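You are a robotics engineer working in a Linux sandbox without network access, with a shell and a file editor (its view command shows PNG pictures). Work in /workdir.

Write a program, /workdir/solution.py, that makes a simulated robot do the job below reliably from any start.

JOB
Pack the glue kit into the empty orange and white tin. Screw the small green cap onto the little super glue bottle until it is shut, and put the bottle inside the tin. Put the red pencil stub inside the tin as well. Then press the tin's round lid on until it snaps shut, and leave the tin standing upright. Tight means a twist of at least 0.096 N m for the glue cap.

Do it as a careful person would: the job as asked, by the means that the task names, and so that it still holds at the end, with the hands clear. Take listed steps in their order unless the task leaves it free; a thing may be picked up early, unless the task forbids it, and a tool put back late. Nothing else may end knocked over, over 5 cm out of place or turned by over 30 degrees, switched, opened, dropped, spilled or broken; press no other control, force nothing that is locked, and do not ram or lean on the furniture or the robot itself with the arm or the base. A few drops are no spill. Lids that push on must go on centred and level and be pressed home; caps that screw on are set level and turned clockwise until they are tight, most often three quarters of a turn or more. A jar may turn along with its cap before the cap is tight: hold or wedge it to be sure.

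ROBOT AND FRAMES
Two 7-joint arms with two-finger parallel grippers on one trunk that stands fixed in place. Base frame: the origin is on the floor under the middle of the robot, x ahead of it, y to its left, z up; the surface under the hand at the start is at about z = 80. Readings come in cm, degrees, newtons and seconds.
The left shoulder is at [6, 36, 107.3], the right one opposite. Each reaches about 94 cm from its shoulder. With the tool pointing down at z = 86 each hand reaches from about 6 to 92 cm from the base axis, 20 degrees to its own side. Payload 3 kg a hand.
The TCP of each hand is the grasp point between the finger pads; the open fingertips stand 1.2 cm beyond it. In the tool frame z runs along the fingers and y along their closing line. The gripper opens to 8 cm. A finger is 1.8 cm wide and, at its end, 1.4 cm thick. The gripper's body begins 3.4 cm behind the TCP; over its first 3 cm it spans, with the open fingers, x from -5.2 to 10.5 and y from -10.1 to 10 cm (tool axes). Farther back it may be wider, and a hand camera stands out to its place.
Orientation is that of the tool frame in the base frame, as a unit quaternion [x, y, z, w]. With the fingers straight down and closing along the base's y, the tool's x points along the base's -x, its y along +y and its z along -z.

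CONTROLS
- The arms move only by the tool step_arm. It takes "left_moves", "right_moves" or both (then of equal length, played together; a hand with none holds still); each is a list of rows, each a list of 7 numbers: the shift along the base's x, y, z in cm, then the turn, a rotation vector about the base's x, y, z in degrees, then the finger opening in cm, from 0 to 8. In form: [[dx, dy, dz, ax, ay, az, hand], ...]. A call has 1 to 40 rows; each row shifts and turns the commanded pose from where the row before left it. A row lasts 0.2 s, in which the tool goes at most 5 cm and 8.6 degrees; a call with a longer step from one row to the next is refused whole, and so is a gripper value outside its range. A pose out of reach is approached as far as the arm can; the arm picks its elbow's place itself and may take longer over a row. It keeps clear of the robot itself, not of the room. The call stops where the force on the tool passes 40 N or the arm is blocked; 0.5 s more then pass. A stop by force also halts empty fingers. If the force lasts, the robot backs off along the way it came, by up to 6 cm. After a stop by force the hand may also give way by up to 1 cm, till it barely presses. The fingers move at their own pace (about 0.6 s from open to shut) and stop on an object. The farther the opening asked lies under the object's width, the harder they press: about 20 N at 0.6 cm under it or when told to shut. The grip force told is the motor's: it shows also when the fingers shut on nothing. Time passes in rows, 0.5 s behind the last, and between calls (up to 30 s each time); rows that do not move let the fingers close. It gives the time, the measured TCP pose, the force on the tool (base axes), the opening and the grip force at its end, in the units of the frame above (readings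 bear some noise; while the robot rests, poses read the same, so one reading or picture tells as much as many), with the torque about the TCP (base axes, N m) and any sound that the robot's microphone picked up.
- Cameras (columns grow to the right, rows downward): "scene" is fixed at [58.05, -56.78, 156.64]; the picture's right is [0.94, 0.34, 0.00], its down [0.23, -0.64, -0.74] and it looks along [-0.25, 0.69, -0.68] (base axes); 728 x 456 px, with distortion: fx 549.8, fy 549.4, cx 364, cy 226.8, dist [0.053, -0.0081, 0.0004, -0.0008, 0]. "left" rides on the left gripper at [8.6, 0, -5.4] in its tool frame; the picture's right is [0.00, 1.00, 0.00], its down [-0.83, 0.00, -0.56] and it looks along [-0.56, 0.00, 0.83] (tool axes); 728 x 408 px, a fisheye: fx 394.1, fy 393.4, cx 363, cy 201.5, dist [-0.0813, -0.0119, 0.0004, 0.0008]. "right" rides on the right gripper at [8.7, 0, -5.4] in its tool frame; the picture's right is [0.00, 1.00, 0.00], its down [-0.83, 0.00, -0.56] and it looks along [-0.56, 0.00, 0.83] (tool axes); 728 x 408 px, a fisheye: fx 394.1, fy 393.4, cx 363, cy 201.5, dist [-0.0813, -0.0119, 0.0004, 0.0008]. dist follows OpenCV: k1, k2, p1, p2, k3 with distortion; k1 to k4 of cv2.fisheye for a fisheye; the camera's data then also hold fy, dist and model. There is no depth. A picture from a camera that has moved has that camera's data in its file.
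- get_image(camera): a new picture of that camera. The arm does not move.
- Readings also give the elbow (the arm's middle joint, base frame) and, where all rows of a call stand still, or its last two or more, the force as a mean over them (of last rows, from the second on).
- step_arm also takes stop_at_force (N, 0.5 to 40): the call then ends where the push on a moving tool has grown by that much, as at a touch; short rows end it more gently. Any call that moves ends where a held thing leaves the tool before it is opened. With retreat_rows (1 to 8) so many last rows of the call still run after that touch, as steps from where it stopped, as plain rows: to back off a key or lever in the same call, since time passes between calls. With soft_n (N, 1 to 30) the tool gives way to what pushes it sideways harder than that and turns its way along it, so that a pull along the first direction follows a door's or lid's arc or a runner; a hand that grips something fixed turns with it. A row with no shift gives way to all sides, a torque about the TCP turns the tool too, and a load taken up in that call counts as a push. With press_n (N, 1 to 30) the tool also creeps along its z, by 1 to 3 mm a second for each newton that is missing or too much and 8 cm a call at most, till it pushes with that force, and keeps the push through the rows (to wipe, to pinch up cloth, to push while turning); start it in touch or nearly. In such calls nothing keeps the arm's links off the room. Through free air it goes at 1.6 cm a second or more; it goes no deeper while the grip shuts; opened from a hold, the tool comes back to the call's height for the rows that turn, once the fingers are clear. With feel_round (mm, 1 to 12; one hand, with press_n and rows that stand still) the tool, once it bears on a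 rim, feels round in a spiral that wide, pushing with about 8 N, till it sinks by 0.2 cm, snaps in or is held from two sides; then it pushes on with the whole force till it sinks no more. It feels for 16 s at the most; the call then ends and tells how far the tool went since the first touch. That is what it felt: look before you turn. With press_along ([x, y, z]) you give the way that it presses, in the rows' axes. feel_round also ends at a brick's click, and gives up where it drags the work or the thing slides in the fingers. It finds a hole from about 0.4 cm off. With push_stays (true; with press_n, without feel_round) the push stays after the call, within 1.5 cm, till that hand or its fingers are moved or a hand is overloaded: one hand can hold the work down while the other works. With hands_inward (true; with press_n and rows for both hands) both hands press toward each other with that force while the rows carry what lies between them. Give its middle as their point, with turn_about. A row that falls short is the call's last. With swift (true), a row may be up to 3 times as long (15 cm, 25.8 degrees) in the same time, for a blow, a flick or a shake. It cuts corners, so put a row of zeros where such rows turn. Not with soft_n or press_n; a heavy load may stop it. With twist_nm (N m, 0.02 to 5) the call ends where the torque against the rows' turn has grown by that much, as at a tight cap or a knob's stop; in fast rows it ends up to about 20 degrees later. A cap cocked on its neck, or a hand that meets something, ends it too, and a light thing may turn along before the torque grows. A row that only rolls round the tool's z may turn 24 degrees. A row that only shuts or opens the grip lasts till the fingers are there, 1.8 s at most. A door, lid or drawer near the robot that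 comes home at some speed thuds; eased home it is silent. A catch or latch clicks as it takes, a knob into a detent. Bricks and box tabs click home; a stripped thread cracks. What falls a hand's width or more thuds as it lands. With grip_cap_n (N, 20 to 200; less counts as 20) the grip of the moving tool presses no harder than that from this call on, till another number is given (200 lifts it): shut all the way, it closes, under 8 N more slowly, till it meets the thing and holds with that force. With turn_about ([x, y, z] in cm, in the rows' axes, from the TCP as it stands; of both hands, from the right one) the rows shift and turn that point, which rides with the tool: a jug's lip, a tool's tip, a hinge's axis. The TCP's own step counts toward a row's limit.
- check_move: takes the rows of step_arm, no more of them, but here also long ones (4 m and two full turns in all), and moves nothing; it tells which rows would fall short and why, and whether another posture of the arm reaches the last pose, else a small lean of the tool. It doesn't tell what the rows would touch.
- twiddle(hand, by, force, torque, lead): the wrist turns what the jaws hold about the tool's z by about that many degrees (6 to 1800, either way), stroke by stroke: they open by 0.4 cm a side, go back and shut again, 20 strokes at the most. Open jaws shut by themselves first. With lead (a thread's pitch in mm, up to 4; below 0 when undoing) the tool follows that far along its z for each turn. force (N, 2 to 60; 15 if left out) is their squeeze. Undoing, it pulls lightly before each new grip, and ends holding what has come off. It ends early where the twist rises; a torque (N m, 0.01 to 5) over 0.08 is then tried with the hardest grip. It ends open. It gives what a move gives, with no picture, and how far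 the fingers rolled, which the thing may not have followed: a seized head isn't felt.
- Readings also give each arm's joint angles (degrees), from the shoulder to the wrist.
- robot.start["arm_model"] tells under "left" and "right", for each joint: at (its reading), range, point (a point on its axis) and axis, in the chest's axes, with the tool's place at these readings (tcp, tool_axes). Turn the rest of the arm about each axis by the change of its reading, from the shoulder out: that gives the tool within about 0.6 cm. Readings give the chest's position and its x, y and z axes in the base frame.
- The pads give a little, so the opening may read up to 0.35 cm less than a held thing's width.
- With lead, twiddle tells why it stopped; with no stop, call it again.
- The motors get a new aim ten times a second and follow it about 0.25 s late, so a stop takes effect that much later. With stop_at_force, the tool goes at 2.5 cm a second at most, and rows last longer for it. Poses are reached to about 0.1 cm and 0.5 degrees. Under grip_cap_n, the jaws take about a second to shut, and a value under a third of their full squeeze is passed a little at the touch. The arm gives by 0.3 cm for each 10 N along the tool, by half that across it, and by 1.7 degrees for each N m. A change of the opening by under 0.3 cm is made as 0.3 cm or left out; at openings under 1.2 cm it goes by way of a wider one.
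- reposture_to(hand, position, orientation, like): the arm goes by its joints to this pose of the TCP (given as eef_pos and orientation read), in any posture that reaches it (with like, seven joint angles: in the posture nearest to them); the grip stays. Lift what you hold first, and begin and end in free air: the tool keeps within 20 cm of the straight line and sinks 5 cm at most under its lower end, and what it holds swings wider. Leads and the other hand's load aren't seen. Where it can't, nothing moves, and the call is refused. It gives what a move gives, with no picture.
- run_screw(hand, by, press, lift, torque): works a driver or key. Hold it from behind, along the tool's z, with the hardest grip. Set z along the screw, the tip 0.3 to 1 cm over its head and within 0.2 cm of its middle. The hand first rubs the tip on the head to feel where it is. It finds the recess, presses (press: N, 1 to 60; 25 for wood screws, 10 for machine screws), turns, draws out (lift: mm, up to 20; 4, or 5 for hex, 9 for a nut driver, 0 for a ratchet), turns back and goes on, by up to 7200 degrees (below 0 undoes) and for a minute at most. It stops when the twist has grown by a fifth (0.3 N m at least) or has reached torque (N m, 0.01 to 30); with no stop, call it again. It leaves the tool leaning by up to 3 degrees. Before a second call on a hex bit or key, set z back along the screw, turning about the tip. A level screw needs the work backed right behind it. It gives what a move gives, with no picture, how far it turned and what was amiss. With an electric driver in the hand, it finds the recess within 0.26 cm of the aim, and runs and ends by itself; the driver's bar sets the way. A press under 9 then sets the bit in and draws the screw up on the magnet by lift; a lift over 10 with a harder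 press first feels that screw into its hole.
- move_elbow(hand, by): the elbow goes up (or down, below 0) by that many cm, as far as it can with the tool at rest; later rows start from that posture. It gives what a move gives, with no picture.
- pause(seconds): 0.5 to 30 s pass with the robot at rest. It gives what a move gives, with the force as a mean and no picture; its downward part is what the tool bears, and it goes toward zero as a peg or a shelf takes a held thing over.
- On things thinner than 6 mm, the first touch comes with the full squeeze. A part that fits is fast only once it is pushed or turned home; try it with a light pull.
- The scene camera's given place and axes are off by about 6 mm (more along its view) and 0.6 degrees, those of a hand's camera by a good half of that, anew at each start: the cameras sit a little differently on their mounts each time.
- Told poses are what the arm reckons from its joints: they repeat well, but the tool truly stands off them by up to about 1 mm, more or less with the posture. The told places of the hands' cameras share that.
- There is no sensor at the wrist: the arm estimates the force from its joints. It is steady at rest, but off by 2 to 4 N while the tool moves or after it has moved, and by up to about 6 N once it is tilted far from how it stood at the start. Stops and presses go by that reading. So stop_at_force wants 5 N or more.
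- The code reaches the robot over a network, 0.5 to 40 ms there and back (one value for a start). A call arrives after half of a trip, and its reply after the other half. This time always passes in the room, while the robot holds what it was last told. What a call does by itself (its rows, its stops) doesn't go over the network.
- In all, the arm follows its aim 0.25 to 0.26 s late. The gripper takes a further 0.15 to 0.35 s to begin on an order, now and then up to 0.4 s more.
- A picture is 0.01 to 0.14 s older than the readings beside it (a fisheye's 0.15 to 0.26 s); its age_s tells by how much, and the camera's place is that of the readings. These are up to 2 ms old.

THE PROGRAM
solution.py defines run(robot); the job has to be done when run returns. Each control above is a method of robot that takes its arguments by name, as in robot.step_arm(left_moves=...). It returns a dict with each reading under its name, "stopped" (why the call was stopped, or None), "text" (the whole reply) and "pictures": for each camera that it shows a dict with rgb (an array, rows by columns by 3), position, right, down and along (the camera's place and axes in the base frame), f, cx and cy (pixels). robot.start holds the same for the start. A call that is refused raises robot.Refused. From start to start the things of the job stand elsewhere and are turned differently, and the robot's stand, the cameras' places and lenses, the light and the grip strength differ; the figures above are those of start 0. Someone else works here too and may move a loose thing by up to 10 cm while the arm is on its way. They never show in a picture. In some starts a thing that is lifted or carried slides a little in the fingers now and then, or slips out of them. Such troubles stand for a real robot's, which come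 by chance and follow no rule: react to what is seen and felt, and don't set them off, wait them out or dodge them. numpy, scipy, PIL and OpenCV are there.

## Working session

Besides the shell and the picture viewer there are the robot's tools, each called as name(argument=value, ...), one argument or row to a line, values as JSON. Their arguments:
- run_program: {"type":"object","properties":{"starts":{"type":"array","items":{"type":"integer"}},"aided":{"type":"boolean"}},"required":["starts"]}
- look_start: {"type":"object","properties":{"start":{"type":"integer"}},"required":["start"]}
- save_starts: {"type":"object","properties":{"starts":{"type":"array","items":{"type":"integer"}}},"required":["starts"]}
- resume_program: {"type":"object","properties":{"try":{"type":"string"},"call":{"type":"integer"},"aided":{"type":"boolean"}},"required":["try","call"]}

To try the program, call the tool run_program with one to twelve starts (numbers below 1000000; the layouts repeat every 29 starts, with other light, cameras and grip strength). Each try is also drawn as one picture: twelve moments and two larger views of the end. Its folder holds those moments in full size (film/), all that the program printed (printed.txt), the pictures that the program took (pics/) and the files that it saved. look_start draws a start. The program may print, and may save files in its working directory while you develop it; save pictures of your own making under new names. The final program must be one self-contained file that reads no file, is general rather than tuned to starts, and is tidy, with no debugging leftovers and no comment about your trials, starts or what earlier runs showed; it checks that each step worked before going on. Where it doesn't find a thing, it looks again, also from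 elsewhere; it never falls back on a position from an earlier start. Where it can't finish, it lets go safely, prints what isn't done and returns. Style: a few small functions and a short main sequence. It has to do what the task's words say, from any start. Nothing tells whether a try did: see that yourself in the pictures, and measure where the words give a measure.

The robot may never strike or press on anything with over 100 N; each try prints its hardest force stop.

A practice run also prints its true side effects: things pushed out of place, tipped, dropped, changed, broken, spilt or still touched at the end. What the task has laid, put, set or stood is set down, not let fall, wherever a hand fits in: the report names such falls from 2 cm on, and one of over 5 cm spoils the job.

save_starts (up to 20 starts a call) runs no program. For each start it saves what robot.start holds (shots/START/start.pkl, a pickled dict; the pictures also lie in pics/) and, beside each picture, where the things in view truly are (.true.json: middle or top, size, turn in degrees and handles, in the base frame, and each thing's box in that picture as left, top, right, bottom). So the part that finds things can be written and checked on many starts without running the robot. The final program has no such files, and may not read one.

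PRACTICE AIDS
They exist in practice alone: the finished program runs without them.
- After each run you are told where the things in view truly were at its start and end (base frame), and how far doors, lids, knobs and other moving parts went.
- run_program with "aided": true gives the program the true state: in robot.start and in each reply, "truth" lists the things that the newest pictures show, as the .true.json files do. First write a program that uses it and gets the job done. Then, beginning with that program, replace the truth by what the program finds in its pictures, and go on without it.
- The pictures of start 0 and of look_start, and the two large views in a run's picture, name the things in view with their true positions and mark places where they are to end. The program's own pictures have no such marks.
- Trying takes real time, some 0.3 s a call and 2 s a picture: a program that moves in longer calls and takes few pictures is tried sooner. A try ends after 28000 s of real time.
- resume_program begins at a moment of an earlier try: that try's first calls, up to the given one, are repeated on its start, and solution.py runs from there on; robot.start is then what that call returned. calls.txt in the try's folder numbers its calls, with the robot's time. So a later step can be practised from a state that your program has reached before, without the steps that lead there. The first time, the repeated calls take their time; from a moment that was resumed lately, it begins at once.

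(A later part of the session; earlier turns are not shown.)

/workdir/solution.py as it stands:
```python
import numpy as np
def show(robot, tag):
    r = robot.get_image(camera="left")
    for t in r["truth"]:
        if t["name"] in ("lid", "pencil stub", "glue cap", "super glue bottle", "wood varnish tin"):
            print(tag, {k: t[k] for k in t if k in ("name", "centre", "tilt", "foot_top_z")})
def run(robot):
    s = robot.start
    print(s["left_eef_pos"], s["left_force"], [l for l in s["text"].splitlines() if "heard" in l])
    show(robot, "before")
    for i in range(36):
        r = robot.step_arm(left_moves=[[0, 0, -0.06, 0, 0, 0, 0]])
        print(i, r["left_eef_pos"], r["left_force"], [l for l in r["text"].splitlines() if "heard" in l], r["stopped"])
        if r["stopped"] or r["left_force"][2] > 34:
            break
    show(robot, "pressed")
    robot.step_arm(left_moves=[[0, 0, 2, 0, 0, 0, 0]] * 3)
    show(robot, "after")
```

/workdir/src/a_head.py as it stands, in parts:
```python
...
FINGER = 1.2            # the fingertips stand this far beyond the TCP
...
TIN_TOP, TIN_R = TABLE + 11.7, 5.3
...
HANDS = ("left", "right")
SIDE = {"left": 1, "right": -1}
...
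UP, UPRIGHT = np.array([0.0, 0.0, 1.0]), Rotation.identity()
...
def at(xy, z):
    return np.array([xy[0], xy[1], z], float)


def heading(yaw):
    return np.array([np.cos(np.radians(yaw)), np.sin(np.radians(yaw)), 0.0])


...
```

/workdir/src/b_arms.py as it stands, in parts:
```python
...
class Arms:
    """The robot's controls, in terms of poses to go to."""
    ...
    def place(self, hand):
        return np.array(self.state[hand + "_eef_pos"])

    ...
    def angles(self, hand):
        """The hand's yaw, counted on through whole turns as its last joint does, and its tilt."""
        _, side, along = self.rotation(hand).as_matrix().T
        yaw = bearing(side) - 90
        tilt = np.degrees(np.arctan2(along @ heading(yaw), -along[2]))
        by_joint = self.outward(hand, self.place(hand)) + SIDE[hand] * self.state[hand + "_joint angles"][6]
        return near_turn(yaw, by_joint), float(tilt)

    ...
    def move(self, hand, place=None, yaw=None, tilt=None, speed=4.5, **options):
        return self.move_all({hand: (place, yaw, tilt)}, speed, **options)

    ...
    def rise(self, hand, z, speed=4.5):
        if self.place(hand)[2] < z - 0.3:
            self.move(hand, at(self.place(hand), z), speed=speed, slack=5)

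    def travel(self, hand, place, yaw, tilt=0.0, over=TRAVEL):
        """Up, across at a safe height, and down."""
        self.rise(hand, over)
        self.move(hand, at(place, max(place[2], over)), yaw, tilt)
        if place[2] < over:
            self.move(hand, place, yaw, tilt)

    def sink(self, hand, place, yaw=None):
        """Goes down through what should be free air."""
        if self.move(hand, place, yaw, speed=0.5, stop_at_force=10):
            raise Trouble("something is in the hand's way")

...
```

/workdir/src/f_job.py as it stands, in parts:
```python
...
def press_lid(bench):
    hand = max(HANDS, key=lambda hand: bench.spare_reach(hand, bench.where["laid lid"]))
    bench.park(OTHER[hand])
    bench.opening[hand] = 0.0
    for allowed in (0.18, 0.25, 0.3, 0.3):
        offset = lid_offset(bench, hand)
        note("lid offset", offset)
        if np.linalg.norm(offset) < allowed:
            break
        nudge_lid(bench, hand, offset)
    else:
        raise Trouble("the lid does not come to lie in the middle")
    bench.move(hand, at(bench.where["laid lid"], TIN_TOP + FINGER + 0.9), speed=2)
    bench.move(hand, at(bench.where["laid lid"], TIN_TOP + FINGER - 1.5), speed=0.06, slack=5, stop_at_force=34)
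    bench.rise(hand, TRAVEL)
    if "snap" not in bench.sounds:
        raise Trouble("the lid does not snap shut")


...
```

```bash
cd /workdir && cat > dev/press_test.py <<'EOF'

def show(robot, tag):
    r = robot.get_image(camera="left")
    for t in r["truth"]:
        if t["name"] in ("lid",):
            print(tag, {k: t[k] for k in t if k in ("name", "centre", "tilt", "foot_top_z")})
def say(r):
    print(r["t"], r["left_eef_pos"], r["left_force"], [l for l in r["text"].splitlines() if "heard" in l], str(r["stopped"])[:40])
def run(robot):
    robot.start['arm_model']={h:{'point':[[6,36*SIDE[h],0]]} for h in HANDS}
    b = Arms(robot); b.opening["left"] = 0
    say(robot.start)
    goal = at(b.place("left"), TIN_TOP + FINGER - 1.5)
    count = int(np.ceil(np.linalg.norm(goal - b.place("left")) / 0.06))
    rows = b.rows("left", goal, *b.angles("left")[:1], 0.0, count)
    print(count, rows[0])
    say(robot.step_arm(left_moves=np.round(rows[:NROWS], 4).tolist(), stop_at_force=34))
    show(robot, "pressed")
    say(robot.step_arm(left_moves=[[0, 0, 2, 0, 0, 0, 0]] * 3))
    show(robot, "after")
EOF
(cat src/a_head.py src/b_arms.py; echo "NROWS=40"; cat dev/press_test.py) > solution.py
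```

```text
(no output)
```

resume_program(
  try="runs/049_start56",
  call=368,
  aided=true,
)

```text
start 56: the program ran to its end; ended at 521 s after 4 calls; force stops 0; side effects: none; picture: runs/052_start56/film.png
truly, at the start (base frame, cm): super glue bottle middle [50.6, 32.6, 83.9], turned 38.0 degrees; wood varnish tin middle [63.9, 20.0, 85.8], turned -93.0 degrees; pencil stub middle [57.7, 1.8, 80.4], turned -146.0 degrees; sanding block middle [62.5, -17.0, 81.5], turned -82.0 degrees; bar clamp screw handle middle [76.4, -7.9, 81.3], turned to 0.0 degrees (shut -432.0, open 4032.0); bar clamp clutch lever middle [83.1, -12.9, 81.3], turned to -0.0 degrees (shut 0.0, open 14.0); bar clamp pad middle [80.6, -18.6, 81.3], slid to 0.0 (shut -0.3, open 2.8); bar clamp jaw middle [84.6, -14.1, 81.3], slid to 12.25 (shut 3.0, open 32.5); glue cap middle [52.0, 20.0, 81.4], turned -90.0 degrees; bar clamp middle [81.9, -10.8, 81.3], turned -68.0 degrees; pine spacer block middle [76.5, 35.0, 80.9], turned -10.0 degrees; digital caliper middle [90.4, -1.9, 80.4], turned -89.0 degrees; lid middle [48.0, -28.0, 80.2], turned -90.0 degrees; caliper slider middle [91.3, 5.2, 80.8], slid to 0.0 (shut 0.0, open 15.0)
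truly, at the end (base frame, cm): wood varnish tin middle [55.7, 21.3, 85.8], turned -94.0 degrees; lid middle [55.7, 21.3, 92.1], turned -90.0 degrees; pine spacer block middle [76.5, 35.0, 80.9], turned -10.0 degrees; clamping batten middle [84.5, 35.0, 80.9], turned -84.0 degrees; bar clamp screw handle middle [76.4, -7.9, 81.3], turned to 0.0 degrees (shut -432.0, open 4032.0); sanding block middle [62.5, -17.0, 81.5], turned -82.0 degrees; caliper slider middle [91.3, 5.2, 80.8], slid to 0.0 (shut 0.0, open 15.0); maple test piece middle [64.0, -63.5, 80.9], turned -86.0 degrees; torn glue card middle [65.6, -34.7, 80.0], turned -15.0 degrees
truly, parts that move: bar clamp screw handle turns from -432 (shut) to 4032 (open) degrees: 0 at the start, 0 to 0 on the way, 0 at the end; bar clamp clutch lever turns from 0 (shut) to 14 (open) degrees: -0 at the start, -0 to -0 on the way, -0 at the end; bar clamp pad slides from -3 (shut) to 28 (open) mm: 0 at the start, 0 to 0 on the way, 0 at the end; bar clamp jaw slides from 30 (shut) to 325 (open) mm: 122.5 at the start, 122.5 to 122.5 on the way, 122.5 at the end; caliper slider slides from 0 (shut) to 150 (open) mm: 0 at the start, 0 to 0 on the way, 0 at the end
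512.1 [55.68, 21.21, 93.83] [-1.6, 1.9, 2.9] [] None
41 [np.float64(0.0), np.float64(0.0), np.float64(-0.059268292682926646), np.float64(0.00559261961323314), np.float64(-0.002789311325793773), np.float64(1.3649799731097232e-07), 0]
519.5 [55.82, 21.14, 93.46] [-1.0, 0.4, 5.8] ['heard: snap'] stopped in row 35 (left hand): the force
pressed {'name': 'lid', 'centre': [55.7, 21.3, 92.1], 'tilt': 0, 'foot_top_z': [91.9, 92.2]}
520.7 [55.62, 21.24, 99.34] [-0.1, 1.6, 0.1] [] None
after {'name': 'lid', 'centre': [55.7, 21.3, 92.1], 'tilt': 0, 'foot_top_z': [91.9, 92.2]}
```

```bash
cd /workdir && (cat src/a_head.py src/b_arms.py; echo "NROWS=31"; cat dev/press_test.py) > solution.py
```

```text
(no output)
```

resume_program(
  try="runs/049_start56",
  call=368,
  aided=true,
)

```text
start 56: the program ran to its end; ended at 520 s after 4 calls; force stops 0; side effects: none; picture: runs/053_start56/film.png
truly, at the start (base frame, cm): super glue bottle middle [50.6, 32.6, 83.9], turned 38.0 degrees; wood varnish tin middle [63.9, 20.0, 85.8], turned -93.0 degrees; pencil stub middle [57.7, 1.8, 80.4], turned -146.0 degrees; sanding block middle [62.5, -17.0, 81.5], turned -82.0 degrees; bar clamp screw handle middle [76.4, -7.9, 81.3], turned to 0.0 degrees (shut -432.0, open 4032.0); bar clamp clutch lever middle [83.1, -12.9, 81.3], turned to -0.0 degrees (shut 0.0, open 14.0); bar clamp pad middle [80.6, -18.6, 81.3], slid to 0.0 (shut -0.3, open 2.8); bar clamp jaw middle [84.6, -14.1, 81.3], slid to 12.25 (shut 3.0, open 32.5); glue cap middle [52.0, 20.0, 81.4], turned -90.0 degrees; bar clamp middle [81.9, -10.8, 81.3], turned -68.0 degrees; pine spacer block middle [76.5, 35.0, 80.9], turned -10.0 degrees; digital caliper middle [90.4, -1.9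, 80.4], turned -89.0 degrees; lid middle [48.0, -28.0, 80.2], turned -90.0 degrees; caliper slider middle [91.3, 5.2, 80.8], slid to 0.0 (shut 0.0, open 15.0)
truly, at the end (base frame, cm): wood varnish tin middle [55.7, 21.3, 85.8], turned -94.0 degrees; lid middle [55.7, 21.3, 92.1], turned -90.0 degrees; pine spacer block middle [76.5, 35.0, 80.9], turned -10.0 degrees; clamping batten middle [84.5, 35.0, 80.9], turned -84.0 degrees; bar clamp screw handle middle [76.4, -7.9, 81.3], turned to 0.0 degrees (shut -432.0, open 4032.0); sanding block middle [62.5, -17.0, 81.5], turned -82.0 degrees; caliper slider middle [91.3, 5.2, 80.8], slid to 0.0 (shut 0.0, open 15.0); maple test piece middle [64.0, -63.5, 80.9], turned -86.0 degrees; torn glue card middle [65.6, -34.7, 80.0], turned -15.0 degrees
truly, parts that move: bar clamp screw handle turns from -432 (shut) to 4032 (open) degrees: 0 at the start, 0 to 0 on the way, 0 at the end; bar clamp clutch lever turns from 0 (shut) to 14 (open) degrees: -0 at the start, -0 to -0 on the way, -0 at the end; bar clamp pad slides from -3 (shut) to 28 (open) mm: 0 at the start, 0 to 0 on the way, 0 at the end; bar clamp jaw slides from 30 (shut) to 325 (open) mm: 122.5 at the start, 122.5 to 122.5 on the way, 122.5 at the end; caliper slider slides from 0 (shut) to 150 (open) mm: 0 at the start, 0 to 0 on the way, 0 at the end
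512.1 [55.68, 21.21, 93.83] [-1.6, 1.9, 2.9] [] None
41 [np.float64(0.0), np.float64(0.0), np.float64(-0.059268292682926646), np.float64(0.00559261961323314), np.float64(-0.002789311325793773), np.float64(1.3649799731097232e-07), 0]
518.8 [55.82, 21.16, 93.42] [-7.3, 4.9, 32.1] ['heard: snap'] None
pressed {'name': 'lid', 'centre': [55.8, 21.2, 92.0], 'tilt': 0, 'foot_top_z': [91.8, 92.2]}
520.0 [55.62, 21.22, 97.97] [-0.4, -0.2, 0.3] [] None
after {'name': 'lid', 'centre': [55.7, 21.3, 92.1], 'tilt': 0, 'foot_top_z': [91.9, 92.2]}
```

```bash
cd /workdir && cat >> dev/press_test.py <<'EOF'
    for k in range(2):
        b.state = {**b.state, **robot.pause(seconds=0.5)}
        b.move("left", at(goal, 93.8), speed=2)
        count = 40
        rows = b.rows("left", goal, *b.angles("left")[:1], 0.0, count)
        say(robot.step_arm(left_moves=np.round(rows, 4).tolist(), stop_at_force=34))
        show(robot, "pressed again")
        say(robot.step_arm(left_moves=[[0, 0, 2, 0, 0, 0, 0]] * 3))
        show(robot, "after")
EOF
(cat src/a_head.py src/b_arms.py; echo "NROWS=40"; cat dev/press_test.py) > solution.py
```

```text
(no output)
```

resume_program(
  try="runs/049_start56",
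  call=368,
  aided=true,
)

```text
start 56: the program ran to its end; ended at 542 s after 16 calls; force stops 0; side effects: none; picture: runs/054_start56/film.png
truly, at the start (base frame, cm): super glue bottle middle [50.6, 32.6, 83.9], turned 38.0 degrees; wood varnish tin middle [63.9, 20.0, 85.8], turned -93.0 degrees; pencil stub middle [57.7, 1.8, 80.4], turned -146.0 degrees; sanding block middle [62.5, -17.0, 81.5], turned -82.0 degrees; bar clamp screw handle middle [76.4, -7.9, 81.3], turned to 0.0 degrees (shut -432.0, open 4032.0); bar clamp clutch lever middle [83.1, -12.9, 81.3], turned to -0.0 degrees (shut 0.0, open 14.0); bar clamp pad middle [80.6, -18.6, 81.3], slid to 0.0 (shut -0.3, open 2.8); bar clamp jaw middle [84.6, -14.1, 81.3], slid to 12.25 (shut 3.0, open 32.5); glue cap middle [52.0, 20.0, 81.4], turned -90.0 degrees; bar clamp middle [81.9, -10.8, 81.3], turned -68.0 degrees; pine spacer block middle [76.5, 35.0, 80.9], turned -10.0 degrees; digital caliper middle [90.4, -1.9, 80.4], turned -89.0 degrees; lid middle [48.0, -28.0, 80.2], turned -90.0 degrees; caliper slider middle [91.3, 5.2, 80.8], slid to 0.0 (shut 0.0, open 15.0)
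truly, at the end (base frame, cm): wood varnish tin middle [55.8, 21.2, 85.8], turned -94.0 degrees; lid middle [55.8, 21.2, 92.1], turned -90.0 degrees; pine spacer block middle [76.5, 35.0, 80.9], turned -10.0 degrees; clamping batten middle [84.5, 35.0, 80.9], turned -84.0 degrees; bar clamp screw handle middle [76.4, -7.9, 81.3], turned to 0.0 degrees (shut -432.0, open 4032.0); sanding block middle [62.5, -17.0, 81.5], turned -82.0 degrees; caliper slider middle [91.3, 5.2, 80.8], slid to 0.0 (shut 0.0, open 15.0); maple test piece middle [64.0, -63.5, 80.9], turned -86.0 degrees; torn glue card middle [65.6, -34.7, 80.0], turned -15.0 degrees
truly, parts that move: bar clamp screw handle turns from -432 (shut) to 4032 (open) degrees: 0 at the start, 0 to 0 on the way, 0 at the end; bar clamp clutch lever turns from 0 (shut) to 14 (open) degrees: -0 at the start, -0 to -0 on the way, -0 at the end; bar clamp pad slides from -3 (shut) to 28 (open) mm: 0 at the start, 0 to 0 on the way, 0 at the end; bar clamp jaw slides from 30 (shut) to 325 (open) mm: 122.5 at the start, 122.5 to 122.5 on the way, 122.5 at the end; caliper slider slides from 0 (shut) to 150 (open) mm: 0 at the start, 0 to 0 on the way, 0 at the end
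512.1 [55.68, 21.21, 93.83] [-1.6, 1.9, 2.9] [] None
41 [np.float64(0.0), np.float64(0.0), np.float64(-0.059268292682926646), np.float64(0.00559261961323314), np.float64(-0.002789311325793773), np.float64(1.3649799731097232e-07), 0]
519.5 [55.82, 21.14, 93.46] [-1.0, 0.4, 5.8] ['heard: snap'] stopped in row 35 (left hand): the force
pressed {'name': 'lid', 'centre': [55.7, 21.3, 92.1], 'tilt': 0, 'foot_top_z': [91.9, 92.2]}
520.7 [55.63, 21.23, 99.32] [-0.1, 1.5, 0.2] [] None
after {'name': 'lid', 'centre': [55.7, 21.3, 92.1], 'tilt': 0, 'foot_top_z': [91.9, 92.2]}
530.0 [55.78, 21.19, 93.45] [1.0, 0.7, 6.2] [] stopped in row 33 (left hand): the force
pressed again {'name': 'lid', 'centre': [55.8, 21.2, 92.1], 'tilt': 0, 'foot_top_z': [91.9, 92.2]}
531.1 [55.65, 21.23, 99.3] [-1.6, 1.0, 1.1] [] None
after {'name': 'lid', 'centre': [55.8, 21.2, 92.1], 'tilt': 0, 'foot_top_z': [91.9, 92.2]}
540.5 [55.79, 21.16, 93.46] [0.5, 0.0, 4.3] [] stopped in row 33 (left hand): the force
pressed again {'name': 'lid', 'centre': [55.8, 21.2, 92.1], 'tilt': 0, 'foot_top_z': [91.9, 92.2]}
541.6 [55.71, 21.22, 99.38] [-1.5, 0.3, 0.3] [] None
after {'name': 'lid', 'centre': [55.8, 21.2, 92.1], 'tilt': 0, 'foot_top_z': [91.9, 92.2]}
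```

```bash
cd /workdir && cat > dev/nudge_test.py <<'EOF'

def show(robot, tag):
    r = robot.get_image(camera="left")
    for t in r["truth"]:
        if t["name"] in ("lid", "wood varnish tin", "pencil stub", "glue cap"):
            print(tag, {k: t[k] for k in t if k in ("name", "centre", "tilt", "foot_top_z", "yaw")})
def say(r):
    print(r["t"], r["left_eef_pos"], r["left_force"], [l for l in r["text"].splitlines() if "heard" in l], str(r["stopped"])[:40])
def run(robot):
    robot.start['arm_model']={h:{'point':[[6,36*SIDE[h],0]]} for h in HANDS}
    b = Arms(robot); b.opening["left"] = 0
    lid = np.array([55.7, 21.3, 0])
    outward = heading(180)
    contact = at(lid + 5.95 * outward, TIN_TOP + FINGER + 0.1)
    b.travel("left", contact + outward + 2 * UP, 0.0)
    b.sink("left", contact + outward)
    show(robot, "before")
    for d in (0.3, 0.6, 1.0, 1.5):
        b.move("left", contact - d * outward, speed=0.2)
        say(b.state)
        show(robot, f"push {d}")
    b.move("left", contact + outward, speed=1)
    show(robot, "after")
EOF
(cat src/a_head.py src/b_arms.py; cat dev/nudge_test.py) > solution.py
```

```text
(no output)
```

resume_program(
  try="runs/049_start56",
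  call=370,
  aided=true,
)

```text
start 56: the program ran to its end; ended at 530 s after 14 calls; force stops 0; side effects: none; picture: runs/055_start56/film.png
truly, at the start (base frame, cm): super glue bottle middle [50.6, 32.6, 83.9], turned 38.0 degrees; wood varnish tin middle [63.9, 20.0, 85.8], turned -93.0 degrees; pencil stub middle [57.7, 1.8, 80.4], turned -146.0 degrees; sanding block middle [62.5, -17.0, 81.5], turned -82.0 degrees; bar clamp screw handle middle [76.4, -7.9, 81.3], turned to 0.0 degrees (shut -432.0, open 4032.0); bar clamp clutch lever middle [83.1, -12.9, 81.3], turned to -0.0 degrees (shut 0.0, open 14.0); bar clamp pad middle [80.6, -18.6, 81.3], slid to 0.0 (shut -0.3, open 2.8); bar clamp jaw middle [84.6, -14.1, 81.3], slid to 12.25 (shut 3.0, open 32.5); glue cap middle [52.0, 20.0, 81.4], turned -90.0 degrees; bar clamp middle [81.9, -10.8, 81.3], turned -68.0 degrees; pine spacer block middle [76.5, 35.0, 80.9], turned -10.0 degrees; digital caliper middle [90.4, -1.9, 80.4], turned -89.0 degrees; lid middle [48.0, -28.0, 80.2], turned -90.0 degrees; caliper slider middle [91.3, 5.2, 80.8], slid to 0.0 (shut 0.0, open 15.0)
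truly, at the end (base frame, cm): wood varnish tin middle [57.4, 21.3, 85.8], turned -95.0 degrees; lid middle [57.4, 21.3, 92.1], turned -91.0 degrees; pine spacer block middle [76.5, 35.0, 80.9], turned -10.0 degrees; clamping batten middle [84.5, 35.0, 80.9], turned -84.0 degrees; bar clamp screw handle middle [76.4, -7.9, 81.3], turned to 0.0 degrees (shut -432.0, open 4032.0); sanding block middle [62.5, -17.0, 81.5], turned -82.0 degrees; maple test piece middle [64.0, -63.5, 80.9], turned -86.0 degrees; torn glue card middle [65.6, -34.7, 80.0], turned -15.0 degrees
truly, parts that move: bar clamp screw handle turns from -432 (shut) to 4032 (open) degrees: 0 at the start, 0 to 0 on the way, 0 at the end; bar clamp clutch lever turns from 0 (shut) to 14 (open) degrees: -0 at the start, -0 to -0 on the way, -0 at the end; bar clamp pad slides from -3 (shut) to 28 (open) mm: 0 at the start, 0 to 0 on the way, 0 at the end; bar clamp jaw slides from 30 (shut) to 325 (open) mm: 122.5 at the start, 122.5 to 122.5 on the way, 122.5 at the end; caliper slider slides from 0 (shut) to 150 (open) mm: 0 at the start, 0 to 0 on the way, 0 at the end
before {'name': 'wood varnish tin', 'centre': [55.7, 21.3, 85.8], 'yaw': -94.0, 'tilt': 0, 'foot_top_z': [80.0, 91.7]}
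before {'name': 'lid', 'centre': [55.7, 21.3, 92.1], 'yaw': -90.0, 'tilt': 0, 'foot_top_z': [91.9, 92.2]}
525.3 [50.0, 21.3, 93.03] [-1.6, 1.8, 2.0] [] None
push 0.3 {'name': 'wood varnish tin', 'centre': [56.2, 21.3, 85.8], 'yaw': -94.0, 'tilt': 0, 'foot_top_z': [80.0, 91.7]}
push 0.3 {'name': 'lid', 'centre': [56.1, 21.3, 92.1], 'yaw': -90.0, 'tilt': 0, 'foot_top_z': [91.9, 92.2]}
526.3 [50.4, 21.27, 93.06] [-1.8, 1.0, 2.0] [] None
push 0.6 {'name': 'wood varnish tin', 'centre': [56.6, 21.3, 85.8], 'yaw': -94.0, 'tilt': 0, 'foot_top_z': [80.0, 91.7]}
push 0.6 {'name': 'lid', 'centre': [56.5, 21.3, 92.1], 'yaw': -90.0, 'tilt': 0, 'foot_top_z': [91.9, 92.2]}
527.2 [50.73, 21.37, 92.93] [-2.4, 0.6, 3.3] [] None
push 1.0 {'name': 'wood varnish tin', 'centre': [56.9, 21.3, 85.8], 'yaw': -95.0, 'tilt': 0, 'foot_top_z': [80.0, 91.7]}
push 1.0 {'name': 'lid', 'centre': [56.9, 21.3, 92.1], 'yaw': -91.0, 'tilt': 0, 'foot_top_z': [91.9, 92.2]}
528.4 [51.22, 21.28, 92.97] [-2.6, 1.8, 2.2] [] None
push 1.5 {'name': 'wood varnish tin', 'centre': [57.4, 21.3, 85.8], 'yaw': -95.0, 'tilt': 0, 'foot_top_z': [80.0, 91.7]}
push 1.5 {'name': 'lid', 'centre': [57.4, 21.3, 92.1], 'yaw': -91.0, 'tilt': 0, 'foot_top_z': [91.9, 92.2]}
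after {'name': 'wood varnish tin', 'centre': [57.4, 21.3, 85.8], 'yaw': -95.0, 'tilt': 0, 'foot_top_z': [80.0, 91.7]}
after {'name': 'lid', 'centre': [57.4, 21.3, 92.1], 'yaw': -91.0, 'tilt': 0, 'foot_top_z': [91.9, 92.2]}
```

```bash
cd /workdir && grep -h -E "^[0-9]+ shut" runs/0[2-4]*_start*/log.txt | awk '{print $(NF-1)}' | sort | uniq -c; grep -E "^[0-9]+ shut" runs/0[2-4]*_start*/log.txt | grep -v "91.80" | head; cat > dev/rim_test.py <<'EOF'

def show(robot, tag):
    r = robot.get_image(camera="left")
    for t in r["truth"]:
        if t["name"] in ("lid", "wood varnish tin"):
            print(tag, {k: t[k] for k in t if k in ("name", "centre", "tilt", "foot_top_z", "yaw")})
def say(r):
    print(r["t"], r["left_eef_pos"], r["left_force"], [l for l in r["text"].splitlines() if "heard" in l], str(r["stopped"])[:40])
def run(robot):
    robot.start['arm_model']={h:{'point':[[6,36*SIDE[h],0]]} for h in HANDS}
    b = Arms(robot); b.opening["left"] = 0
    lid = np.array([55.7, 21.3, 0])
    for side in (0, 180, 90, 270):
        spot = lid + 3.5 * heading(side)
        b.move("left", at(spot, 94.5), speed=2)
        b.move("left", at(spot, 93.8), speed=2)
        b.move("left", at(spot, 91.8), speed=0.06, slack=5, stop_at_force=34)
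        say(b.state)
        b.rise("left", 94.5)
        show(robot, f"side {side}")
EOF
(cat src/a_head.py src/b_arms.py; cat dev/rim_test.py) > solution.py
```

```text
     35 91.80
      2 91.90
runs/039_start94/log.txt:432 shut [0.1, 0.0] 91.90 0
runs/039_start96/log.txt:427 shut [0.0, -0.1] 91.90 0
```

resume_program(
  try="runs/049_start56",
  call=370,
  aided=true,
)

```text
start 56: the program ran to its end; ended at 561 s after 20 calls; force stops 0; side effects: none; picture: runs/056_start56/film.png
truly, at the start (base frame, cm): super glue bottle middle [50.6, 32.6, 83.9], turned 38.0 degrees; wood varnish tin middle [63.9, 20.0, 85.8], turned -93.0 degrees; pencil stub middle [57.7, 1.8, 80.4], turned -146.0 degrees; sanding block middle [62.5, -17.0, 81.5], turned -82.0 degrees; bar clamp screw handle middle [76.4, -7.9, 81.3], turned to 0.0 degrees (shut -432.0, open 4032.0); bar clamp clutch lever middle [83.1, -12.9, 81.3], turned to -0.0 degrees (shut 0.0, open 14.0); bar clamp pad middle [80.6, -18.6, 81.3], slid to 0.0 (shut -0.3, open 2.8); bar clamp jaw middle [84.6, -14.1, 81.3], slid to 12.25 (shut 3.0, open 32.5); glue cap middle [52.0, 20.0, 81.4], turned -90.0 degrees; bar clamp middle [81.9, -10.8, 81.3], turned -68.0 degrees; pine spacer block middle [76.5, 35.0, 80.9], turned -10.0 degrees; digital caliper middle [90.4, -1.9, 80.4], turned -89.0 degrees; lid middle [48.0, -28.0, 80.2], turned -90.0 degrees; caliper slider middle [91.3, 5.2, 80.8], slid to 0.0 (shut 0.0, open 15.0)
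truly, at the end (base frame, cm): super glue bottle middle [56.6, 20.6, 84.3], turned -13.0 degrees; wood varnish tin middle [55.8, 21.2, 85.8], turned -95.0 degrees; lid middle [55.8, 21.2, 92.1], turned -90.0 degrees; pine spacer block middle [76.5, 35.0, 80.9], turned -10.0 degrees; bar clamp screw handle middle [76.4, -7.9, 81.3], turned to 0.0 degrees (shut -432.0, open 4032.0); clamping batten middle [84.5, 35.0, 80.9], turned -84.0 degrees; sanding block middle [62.5, -17.0, 81.5], turned -82.0 degrees; caliper slider middle [91.3, 5.2, 80.8], slid to 0.0 (shut 0.0, open 15.0); digital caliper middle [90.4, -1.9, 80.4], turned -89.0 degrees; bar clamp clutch lever middle [83.1, -12.9, 81.3], turned to -0.0 degrees (shut 0.0, open 14.0); maple test piece middle [64.0, -63.5, 80.9], turned -86.0 degrees; torn glue card middle [65.6, -34.7, 80.0], turned -15.0 degrees; bar clamp jaw middle [84.6, -14.1, 81.3], slid to 12.25 (shut 3.0, open 32.5)
truly, parts that move: bar clamp screw handle turns from -432 (shut) to 4032 (open) degrees: 0 at the start, 0 to 0 on the way, 0 at the end; bar clamp clutch lever turns from 0 (shut) to 14 (open) degrees: -0 at the start, -0 to -0 on the way, -0 at the end; bar clamp pad slides from -3 (shut) to 28 (open) mm: 0 at the start, 0 to 0 on the way, 0 at the end; bar clamp jaw slides from 30 (shut) to 325 (open) mm: 122.5 at the start, 122.5 to 122.5 on the way, 122.5 at the end; caliper slider slides from 0 (shut) to 150 (open) mm: 0 at the start, 0 to 0 on the way, 0 at the end
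530.0 [59.31, 21.25, 93.47] [0.5, 0.1, 5.5] [] stopped in row 34 (left hand): the force
side 0 {'name': 'wood varnish tin', 'centre': [55.8, 21.3, 85.8], 'yaw': -94.0, 'tilt': 0, 'foot_top_z': [80.0, 91.7]}
side 0 {'name': 'lid', 'centre': [55.7, 21.2, 92.1], 'yaw': -90.0, 'tilt': 0, 'foot_top_z': [91.9, 92.2]}
539.9 [52.22, 21.26, 93.46] [-0.9, -0.3, 8.1] [] stopped in row 33 (left hand): the force
side 180 {'name': 'wood varnish tin', 'centre': [55.8, 21.2, 85.8], 'yaw': -94.0, 'tilt': 0, 'foot_top_z': [80.0, 91.7]}
side 180 {'name': 'lid', 'centre': [55.8, 21.2, 92.1], 'yaw': -90.0, 'tilt': 0, 'foot_top_z': [91.9, 92.2]}
549.5 [55.78, 24.83, 93.45] [-0.3, 2.1, 5.9] [] stopped in row 32 (left hand): the force
side 90 {'name': 'wood varnish tin', 'centre': [55.8, 21.2, 85.8], 'yaw': -94.0, 'tilt': 0, 'foot_top_z': [80.0, 91.7]}
side 90 {'name': 'lid', 'centre': [55.8, 21.2, 92.1], 'yaw': -90.0, 'tilt': 0, 'foot_top_z': [91.9, 92.2]}
560.0 [55.89, 17.75, 93.48] [-1.3, 1.6, 6.1] [] stopped in row 35 (left hand): the force
side 270 {'name': 'wood varnish tin', 'centre': [55.8, 21.2, 85.8], 'yaw': -95.0, 'tilt': 0, 'foot_top_z': [80.0, 91.7]}
side 270 {'name': 'lid', 'centre': [55.8, 21.2, 92.1], 'yaw': -90.0, 'tilt': 0, 'foot_top_z': [91.9, 92.2]}
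```

```bash
cd /workdir && for d in runs/03[6-9]_start* runs/04[0-8]_start*; do [ -f $d/log.txt ] && grep -q " shut" $d/log.txt && echo "$d | $(grep -E '^[0-9]+ +(lid offset|true|shut)' $d/log.txt | sed -e 's/^[0-9]* *//' -e 's/lid offset//' | paste -sd'|' | cut -c1-200)"; done; cat src/d_things.py
```

```text
runs/036_start7 | true [-0.1, -0.2] 91.90 0|true [0.0, 0.0] 91.90 0|true [0.0, 0.0] 91.90 0|true [0.0, 0.0] 91.90 0|true [0.0, 0.0] 91.90 0|true [0.0, 0.0] 91.90 0|true [0.0, 0.1] 91.90 0|true [0.0, 0.0] 91.90 0|true [
runs/037_start100 | true [-0.1, -0.1] 91.90 0| [-0.16, 0.11, 0.0]|true [0.0, 0.0] 91.90 0| [-0.15, 0.1, 0.0]|shut [0.0, 0.0] 91.80 0
runs/037_start34 | true [0.0, 0.0] 91.90 0| [-0.19, 0.1, 0.0]|true [0.0, 0.0] 91.90 0| [-0.18, 0.17, 0.0]|shut [0.0, 0.0] 91.80 0
runs/037_start38 | true [0.0, 0.0] 91.90 0| [-0.12, 0.04, 0.0]|shut [0.0, 0.0] 91.80 0
runs/037_start39 | true [0.0, -0.1] 91.90 0| [0.04, -0.14, 0.0]|shut [0.0, 0.0] 91.80 0
runs/037_start40 | true [-0.1, 0.0] 91.90 0| [-0.15, 0.1, 0.0]|true [0.0, -0.1] 91.90 0| [-0.14, 0.17, 0.0]|shut [0.0, 0.0] 91.80 0
runs/037_start41 | true [0.0, 0.0] 91.90 0| [-0.1, 0.07, 0.0]|true [0.0, 0.1] 91.90 0| [-0.15, 0.02, 0.0]|true [0.0, 0.0] 91.90 0| [-0.1, 0.1, 0.0]|true [0.0, 0.1] 91.90 0| [-0.12, 0.06, 0.0]|true [-0.1, 0.0] 91.90 0| [
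runs/037_start87 | true [0.0, 0.0] 91.90 0| [-0.15, 0.09, 0.0]|shut [0.0, 0.0] 91.80 0
runs/037_start88 | true [0.0, 0.0] 91.90 0| [-0.14, 0.09, 0.0]|shut [0.0, 0.0] 91.80 0
runs/037_start89 | true [0.1, -0.5] 91.70 0| [-0.04, -0.5, 0.0]|true [0.1, 0.1] 91.70 0| [-0.04, 0.03, 0.0]|shut [0.0, 0.0] 91.80 0
runs/037_start90 | true [-0.1, -0.1] 91.90 0| [-0.11, 0.06, 0.0]|shut [0.0, 0.0] 91.80 0
runs/037_start91 | true [0.0, 0.0] 91.90 0| [-0.09, 0.06, 0.0]|shut [0.0, 0.0] 91.80 0
runs/039_start100 | true [-0.1, 0.0] 91.90 0| [-0.12, 0.1, 0.0]|shut [0.0, 0.0] 91.80 0
runs/039_start101 | true [0.0, 0.0] 91.90 0| [-0.11, 0.13, 0.0]|shut [0.0, 0.0] 91.80 0
runs/039_start119 | true [0.0, 0.0] 91.90 0| [-0.14, 0.08, 0.0]|true [0.0, 0.0] 91.80 0| [-0.08, 0.09, 0.0]|true [0.0, 0.0] 91.80 0| [-0.1, 0.08, 0.0]|true [0.0, 0.0] 91.80 0| [-0.11, 0.07, 0.0]|true [0.0, 0.0] 91.80 0| 
runs/039_start41 | true [-0.1, -0.1] 91.90 0| [-0.11, -0.04, 0.0]|true [0.0, 0.0] 91.80 0| [-0.08, -0.05, 0.0]|true [0.0, 0.0] 91.80 0| [-0.07, -0.05, 0.0]|true [0.0, 0.0] 91.80 0| [-0.07, -0.04, 0.0]|true [0.0, 0.0] 91
runs/039_start93 | true [0.0, 0.1] 91.90 0| [-0.07, -0.03, 0.0]|shut [0.0, 0.0] 91.80 0
runs/039_start94 | true [-0.3, 0.1] 91.90 0| [-0.29, 0.07, 0.0]|true [0.0, 0.0] 91.90 0| [-0.04, -0.06, 0.0]|shut [0.1, 0.0] 91.90 0
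runs/039_start95 | true [0.0, 0.0] 91.90 0| [-0.12, 0.1, 0.0]|shut [0.0, 0.0] 91.80 0
runs/039_start96 | true [0.0, 0.0] 91.90 0| [-0.09, 0.09, 0.0]|shut [0.0, -0.1] 91.90 0
runs/040_start116 | true [0.0, 0.0] 91.90 0| [-0.08, 0.03, 0.0]|shut [0.0, 0.0] 91.80 0
runs/040_start117 | true [0.0, -0.1] 91.90 0| [-0.06, 0.06, 0.0]|shut [0.0, 0.0] 91.80 0
runs/040_start128 | true [0.0, 0.0] 91.90 0| [-0.05, -0.08, 0.0]|shut [0.0, 0.0] 91.80 0
runs/040_start148 | true [0.0, 0.0] 91.90 0| [-0.14, 0.04, 0.0]|shut [0.0, 0.0] 91.80 0
runs/040_start35 | true [0.0, -0.1] 91.90 0| [-0.11, -0.1, 0.0]|shut [0.0, 0.0] 91.80 0
runs/040_start65 | true [0.0, 0.0] 91.90 0| [-0.06, -0.05, 0.0]|shut [0.0, 0.0] 91.80 0
runs/040_start68 | true [0.0, 0.0] 91.90 0| [-0.16, 0.04, 0.0]|shut [0.0, 0.0] 91.80 0
runs/040_start69 | true [-0.1, 0.0] 91.90 0| [-0.14, 0.06, 0.0]|shut [0.0, 0.0] 91.80 0
runs/040_start71 | true [0.0, 0.0] 91.90 0| [-0.07, 0.07, 0.0]|shut [0.0, 0.0] 91.80 0
runs/040_start72 | true [-0.4, 0.0] 91.70 0| [-0.37, 0.08, 0.0]|true [0.0, -0.2] 91.70 0| [-0.11, -0.06, 0.0]|shut [0.0, 0.0] 91.80 0
runs/048_start116 | true [0.0, 0.0] 91.90 0| [-0.09, -0.08, 0.0]|shut [0.0, 0.0] 91.80 0
runs/048_start16 | true [0.0, 0.0] 91.90 0| [-0.04, -0.13, 0.0]|shut [0.0, 0.0] 91.80 0
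runs/048_start26 | true [0.0, 0.0] 91.90 0| [-0.09, -0.14, 0.0]|shut [0.0, 0.0] 91.80 0
runs/048_start45 | true [0.0, 0.0] 91.90 0| [-0.06, -0.07, 0.0]|shut [0.0, 0.0] 91.80 0
runs/048_start48 | true [0.0, 0.0] 91.90 0| [-0.06, -0.01, 0.0]|shut [0.0, 0.0] 91.80 0
runs/048_start49 | true [0.0, 0.0] 91.90 0| [-0.02, -0.06, 0.0]|shut [0.0, 0.0] 91.80 0
runs/048_start51 | true [0.0, 0.0] 91.90 0| [-0.12, 0.02, 0.0]|shut [0.0, 0.0] 91.80 0
runs/048_start52 | true [0.0, 0.0] 91.90 0| [-0.07, -0.17, 0.0]|true [0.0, 0.0] 91.90 0| [-0.06, -0.12, 0.0]|shut [0.0, 0.0] 91.80 0
runs/048_start55 | true [0.0, 0.0] 91.90 0| [-0.08, -0.02, 0.0]|shut [0.0, 0.0] 91.80 0
runs/048_start84 | true [0.0, 0.0] 91.90 0| [-0.1, -0.04, 0.0]|shut [0.0, 0.0] 91.80 0


# ---------------------------------------------------------------- what the things look like

def turned(*profile):
    """The corners of a solid of revolution, from its (radius, height) pairs."""
    return np.vstack([arc(radius, height, 72) for radius, height in profile])


def arc(radius, height, count, half=180, middle=0):
    angles = np.radians(middle + half * ((np.arange(count) + 0.5) * 2 / count - 1))
    return np.c_[radius * np.cos(angles), radius * np.sin(angles), np.full(count, height)]


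# A shape is a list of solids, each with the tone that sets it off from what lies round it.
CAP = [(turned((0.81, 0), (0.81, 2.71), (0.77, 2.75)), (GREEN, 0, 0.75))]
BOTTLE = [(turned((1.27, 1.22), (1.27, 3.75)), (LIGHT, 0, -0.8)),
          (turned((1.27, 3.75), (1.27, 4.49), (1.15, 4.75), (0.6, 5.3), (0.55, 5.8)), (LIGHT, -0.8, 0)),
          (turned((1.27, 4.49), (1.15, 4.75), (0.6, 5.3), (0.55, 5.8)), (GREY, 0, 0.5))]
TIN_WALL = [(turned((5.27, 0.1), (5.27, 11.6)), (GREY, 0, 0.6))]
TIN = [(turned((4.62, 11.31)), (LIGHT, 0, -1.0)), (turned((5.25, 11.35), (5.25, 11.62)), (GREY, 0, 0.6)), *TIN_WALL]
LID = [(turned((1.62, 0.05)), (GREY, 0.7, 0)), (turned((4.94, 0.15)), (GREY, 0, 0.6))]
CAPPED = [(CAP[0][0] + CAP_SHUT * UP, CAP[0][1]), BOTTLE[0]]
SHAPES = {"cap": (CAP, 0.4), "fitted cap": (CAP, 0.3), "bottle": (BOTTLE, 0.2),      # with the least contrast
          "tin": (TIN, 0.12), "lid": (LID, 0.2), "laid lid": (LID, 0.25)}


def finger_solids(width):
    """The two fingers, in the tool's frame."""
    profile = ((0, FINGER), (1.5, FINGER), (0, -1.5), (1, -3.4), (6.5, -3.4))
    return [np.array([[x, side * (width / 2 + y), z] for x in (-1, 1) for y, z in profile]) for side in (1, -1)]


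def most(values, share):
    """The level that this share of the values reaches; NaN where too few of them are seen."""
    count = np.sum(~np.isnan(values), 0)
    level = np.take_along_axis(np.sort(values, 0), ((1 - share) * count).astype(int)[None], 0)[0]
    return np.where(count >= 0.6 * len(values), level, np.nan)


def probes(view, spots):
    """Gives a reader of the tones at points round each spot, whose x runs toward the camera."""
    toward = (view.pose()[0] - spots) * [1, 1, 0]
    toward /= np.linalg.norm(toward, axis=1)[:, None] + 1e-9
    axes = np.stack([toward, np.cross(UP, toward), np.broadcast_to(UP, spots.shape)])
    return lambda *arcs: view.read(spots + np.tensordot(np.vstack(arcs), axes, 1))


# A sign rates, from about 0 to 1, how much each spot looks like the foot of a thing.
def tin_sign(read):
    inside, outside, foot = read(arc(4.0, 11.6, 16)), read(arc(5.9, 11.6, 16)), read(arc(6.4, 0, 6, 80))
    mouth = np.minimum(1.5 * most(outside[LIGHT] - inside[LIGHT], 0.7), 2 * most(inside[GREY], 0.35))
    return np.minimum(mouth, np.nan_to_num(2 + 3 * most(-abs(foot[GREY]), 0.45), nan=2))


def lid_sign(read):
    dot, metal, outside = read(arc(1.1, 0, 6)), read(arc(2.3, 0, 8), arc(4.3, 0, 12)), read(arc(5.9, 0, 12))
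    rings = 2 * (most(metal[GREY], 0.85) + np.minimum(most(-dot[GREY], 0.8), most(-outside[GREY], 0.5)))
    unevenness = most(metal[LIGHT], 0.15) - most(metal[LIGHT], 0.85)
    return np.minimum(rings, 2 - 3 * unevenness)


def cap_sign(read):
    return read(arc(0.4, 1.0, 3), arc(0.4, 1.8, 3))[GREEN].mean(0)


def pencil_sign(read):
    return np.minimum(read(arc(0.15, 0.4, 3))[RED].mean(0), 2 + 4 * most(-abs(read(arc(3.3, 0, 8))[GREY]), 0.45))


def bottle_sign(read):
    top, label = read(arc(0.8, 5.0, 6)), read(arc(1.27, 1.9, 4, 50), arc(1.27, 3.0, 4, 50))
    beside = read(arc(2.0, 4.5, 8, 130, 180), arc(2.1, 2.0, 2))
    bright = most(top[LIGHT], 0.75)
    return np.min([0.5 + bright + most(-label[LIGHT], 0.6), 2 + 3 * bright,
                   3 * (most(top[GREY], 0.75) + most(-abs(beside[GREY]), 0.8))], 0)


SIGNS = {"tin": (tin_sign, TABLE), "lid": (lid_sign, TABLE), "laid lid": (lid_sign, LID_REST),
         "cap": (cap_sign, TABLE), "fitted cap": (cap_sign, TABLE + CAP_SHUT),
         "bottle": (bottle_sign, TABLE), "pencil": (pencil_sign, TABLE)}


def rate(view, name):
    """The sign of a thing over all the bench."""
    sign, z = SIGNS[name]
    return np.nan_to_num(sign(probes(view, GRID + [0, 0, z - TABLE]))).reshape(GRID_SIZE).astype(np.float32)


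def round_about(place, radius):
    return np.hypot(*(GRID - place).T[:2]).reshape(GRID_SIZE) < radius


def best_spot(ratings, doubtful):
    """The spot that the views favour, and how well they agree on it: 0 unless two of them are sure."""
    widened = np.sort([cv2.dilate(rating, np.ones((5, 5))) for rating in ratings], 0).clip(0, 1)
    support = widened.sum(0) * (widened[-2] > 0.6)
    for place in doubtful:
        support[round_about(place, 4)] /= 2
    peak = cv2.GaussianBlur(np.clip(ratings, 0, 1).sum(0), (0, 0), 1.0) * (support >= 0.9 * support.max())
    return GRID[np.argmax(peak)], peak.max() * (support.max() > 0)


def bare_wood(view):
    """Where this view sees nothing on the bench."""
    light = cv2.GaussianBlur(view.tones[..., LIGHT], (0, 0), 1.0)
    slope = np.hypot(*np.gradient(light))
    plain = np.float32((slope < 0.025) & (abs(view.tones[..., GREY]) < 0.35))
    return sample(cv2.erode(plain, np.ones((5, 5))), view.project(GRID)).reshape(GRID_SIZE) > 0.5


def pencil_pose(view, guess):
    """The middle of the pencil's red part and the bearing of its axis, or None."""
    steps = np.arange(-4.5, 4.5, 0.08)
    spots = at(guess, TABLE + 0.4) + np.stack(np.meshgrid(steps, steps, [0]), -1).reshape(len(steps), -1, 3)
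    count, blobs, stats, _ = cv2.connectedComponentsWithStats(np.uint8(view.read(spots)[RED] > 0.4))
    if count < 2:
        return None
    red = spots[blobs == 1 + np.argmax(stats[1:, cv2.CC_STAT_AREA])]
    spread, axes = np.linalg.eigh(np.cov(red[:, :2].T) + 1e-9) if len(red) > 100 else ([0, 0], None)
    return (at(red.mean(0), TABLE), bearing(axes[:, 1])) if 0.8 < np.sqrt(spread[1]) < 1.7 else None


def lying(yaw):
    """The frame of a thing that lies with its top toward this bearing."""
    return Rotation.from_euler("ZY", [yaw, 90], degrees=True)


def lying_pose(views, guess):
    """How well a cap that lies with its middle near the guess fits the views; its middle; the bearing of its axis."""
    shape = [(solid - CAP_H / 2 * UP, tone) for solid, tone in CAP]

    def pose(yaw):
        places, contrasts = zip(*(search([view], shape, guess, (0, 2, 2), lying(yaw)) for view in views))
        return np.mean(contrasts), np.mean(places, 0), yaw

    return max(map(pose, range(0, 180, 10)), key=lambda pose: pose[0])


def label_behind(view, middle, top):
    """Whether the bottle's black label lies behind the lying cap, as seen along this bearing, and not ahead."""
    label = np.array([along * heading(top) + aside * heading(top + 90)
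                      for along in np.linspace(2.8, 5.2, 9) for aside in np.linspace(-0.7, 0.7, 7)])
    behind, ahead = (np.sum(view.read(middle + 1.1 * UP + side * label)[LIGHT] < -0.8) for side in (-1, 1))
    return behind > ahead


def hollow(view, middle, frame):
    """Whether the cap's end at this place is the open one, which is darker in its middle than at its rim."""
    rim, inside = (np.nanmedian(view.read(middle + frame.apply(arc(radius, 0, 16)))[LIGHT]) for radius in (0.7, 0.3))
    return rim - inside > 0.4
```

```bash
cd /workdir && cat src/e_bench.py
```

```text
# ---------------------------------------------------------------- finding the things

STATIONS = ((53, 19, 121), (44, 33, 119), (40, 15, 113), (65, 16, 116), (58, 40, 114))
RIVALS = (("cap", "fitted cap"), ("lid", "laid lid"))


class Places(dict):
    """The middle of each thing's foot."""

    def __missing__(self, name):
        raise Trouble(f"the {name} is not seen on the bench")


class Bench(Arms):
    """The arms with their cameras, and what they have found out."""

    def __init__(self, robot):
        super().__init__(robot)
        self.mounts = {hand: np.zeros(6) for hand in HANDS}
        self.where = Places()
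        self.homes = {}         # where things stood before they were moved out of the way
        self.pencil_yaw = 0.0
        self.missed = {name: [] for name in SIGNS}      # places where a close look did not find the thing
        self.bare = None        # the spots of GRID on which nothing lies
        self.troubles = 0       # in the step at hand; each one makes the next survey more thorough
        self.capped = self.tight = self.pencil_stowed = False

    def look(self, hand):
        self.call("pause", seconds=0.5)     # a picture is older than its pose, so the hand has to be at rest
        picture = self.call("get_image", camera=hand)["pictures"][hand]
        fingers = [self.rotation(hand).apply(solid) + self.place(hand) for solid in finger_solids(self.width(hand))]
        return View(picture, self.mounts[hand], fingers)

    def survey(self, names, *enough):
        """Looks over the bench for these things, from more and more places till one of the sets `enough` is found."""
        views, ratings = [], {name: [] for name in names}
        for hand in HANDS:
            self.rise(hand, TRAVEL + 5)
            self.opening[hand] = 8.0
        for x, y, z in STATIONS:
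            self.move_all({hand: (np.array([x, SIDE[hand] * y, z], float), 0.0, -22.0) for hand in HANDS})
            views += [self.look(hand) for hand in HANDS]
            for name in names:
                ratings[name] += [rate(view, name) for view in views[-2:]]
            self.take_stock(views, ratings)
            if len(views) > 2 * (2 + self.troubles) and any(wanted <= self.where.keys() for wanted in enough):
                return

    def take_stock(self, views, ratings):
        found = {name: best_spot(ratings[name], self.missed[name]) for name in ratings}
        for pair in RIVALS:
            if all(name in found for name in pair):
                del found[min(pair, key=lambda name: found[name][1])]
        self.where = Places({name: at(spot, SIGNS[name][1]) for name, (spot, support) in found.items() if support > 0})
        self.bare = np.any([bare_wood(view) for view in views], 0)
        if "pencil" in self.where:
            nearest = sorted(views, key=lambda view: dist(view.pose()[0], self.where["pencil"]))
            poses = filter(None, (pencil_pose(view, self.where["pencil"]) for view in nearest))
            self.where["pencil"], self.pencil_yaw = next(poses, (self.where["pencil"], self.pencil_yaw))

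    def room(self, but=None):
        """Gives a measure of how far places are from the bench's edge and from all things on it but one."""
        taken = np.uint8(~self.bare)
        if but:
            taken[round_about(self.where[but], 7.5)] = 0
        taken = cv2.morphologyEx(taken, cv2.MORPH_CLOSE, np.ones((3, 3)))
        taken = cv2.morphologyEx(taken, cv2.MORPH_OPEN, np.ones((5, 5)))
        front_edge = np.flatnonzero(self.bare[:GRID_SIZE[0] // 3].mean(1) < 0.4).max(initial=0)
        taken[:front_edge + 1] = 1
        for name in self.where.keys() - {but}:
            taken[round_about(self.where[name], RADII[name])] = 1
        gaps = cv2.distanceTransform(1 - np.pad(taken, 1, constant_values=1), cv2.DIST_L2, 5)[1:-1, 1:-1] * CELL
        return lambda places: np.nan_to_num(sample(gaps, ((places - GRID[0]) / CELL)[..., 1::-1]))

    def sight(self, views, name, span):
        """Where these views show a thing, within the span of where it was."""
        if name == "pencil":
            pose = pencil_pose(views[0], self.where[name])
            if pose:
                self.pencil_yaw = pose[1]
                return pose[0]
        else:
            shape, least = SHAPES[name]
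            place, contrast = search(views, shape, self.where[name], (span, span, 0))
            if contrast > least:
                return fit(views, shape, place)[0]
        self.missed[name].append(self.where[name])
        raise Trouble(f"the {name} is not where it was")

    def aim(self, hand, name, z, yaw, aside=0.0, span=2.5, within=0.25):
        """Brings the hand over a thing and follows it till a look finds it where it was expected."""
        for _ in range(4):
            expected = self.where[name]
            goal = at(expected + aside, z)
            if dist(self.place(hand), goal) > 3 or abs(self.angles(hand)[0] - yaw) > 20:
                self.travel(hand, at(goal, max(z, TRAVEL - 3)), yaw, over=max(z, TRAVEL))
            if self.place(hand)[2] > z + 0.5:
                self.move(hand, at(goal, self.place(hand)[2]), yaw, 0.0)
                self.sink(hand, goal, yaw)
            self.move(hand, goal, yaw, 0.0, speed=1.0)
            view = self.look(hand)
            self.where[name] = self.sight([view], name, span)
            if dist(self.where[name], expected) < within:
                return view
        raise Trouble(f"the {name} does not stay in place")

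    def look_round(self, hand, name):
        views = []
        for turn, aside in ((45, 5), (-45, -5), (-135, 0)):
            yaw = self.outward(hand, self.where[name]) + SIDE[hand] * turn
            self.travel(hand, at(self.where[name] + aside * heading(yaw + 90), TRAVEL - 2), yaw, over=TRAVEL - 2)
            views.append(self.look(hand))
        return views

    def calibrate(self, hand, name, views):
        """Puts the camera's mount right by views of one thing from several sides."""
        for _ in range(2):
            places = [self.sight([view], name, 3.0) for view in views]
            mount, place, miss = fit_mount(views, SHAPES[name][0], places)
            if miss > 1.0 or np.abs(mount).max() > 2.5:
                raise Trouble(f"the views of the {name} do not agree")
            self.mounts[hand][:], self.where[name] = mount, place

    def in_tin(self, hand, tone):
        """Looks straight down into the tin; tells whether something of this tone lies in it."""
        yaw = self.outward(hand, self.where["tin"]) - SIDE[hand] * 90
        self.park(OTHER[hand])
        self.rise(hand, TRAVEL)
        self.opening[hand] = 8.0
        self.move(hand, at(self.where["tin"] + 4.75 * heading(yaw), TRAVEL + 1), yaw, -30.0)
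        view = self.look(hand)
        self.where["tin"] = self.sight([view], "tin", 2.5)
        mouth = np.zeros(view.rgb.shape[:2], np.uint8)
        cv2.fillPoly(mouth, [np.int32(view.outline(arc(4.3, 11.3, 36) + self.where["tin"])[1])], 1)
        return np.sum(view.tones[mouth > 0, tone] > 0.4) > 40
```

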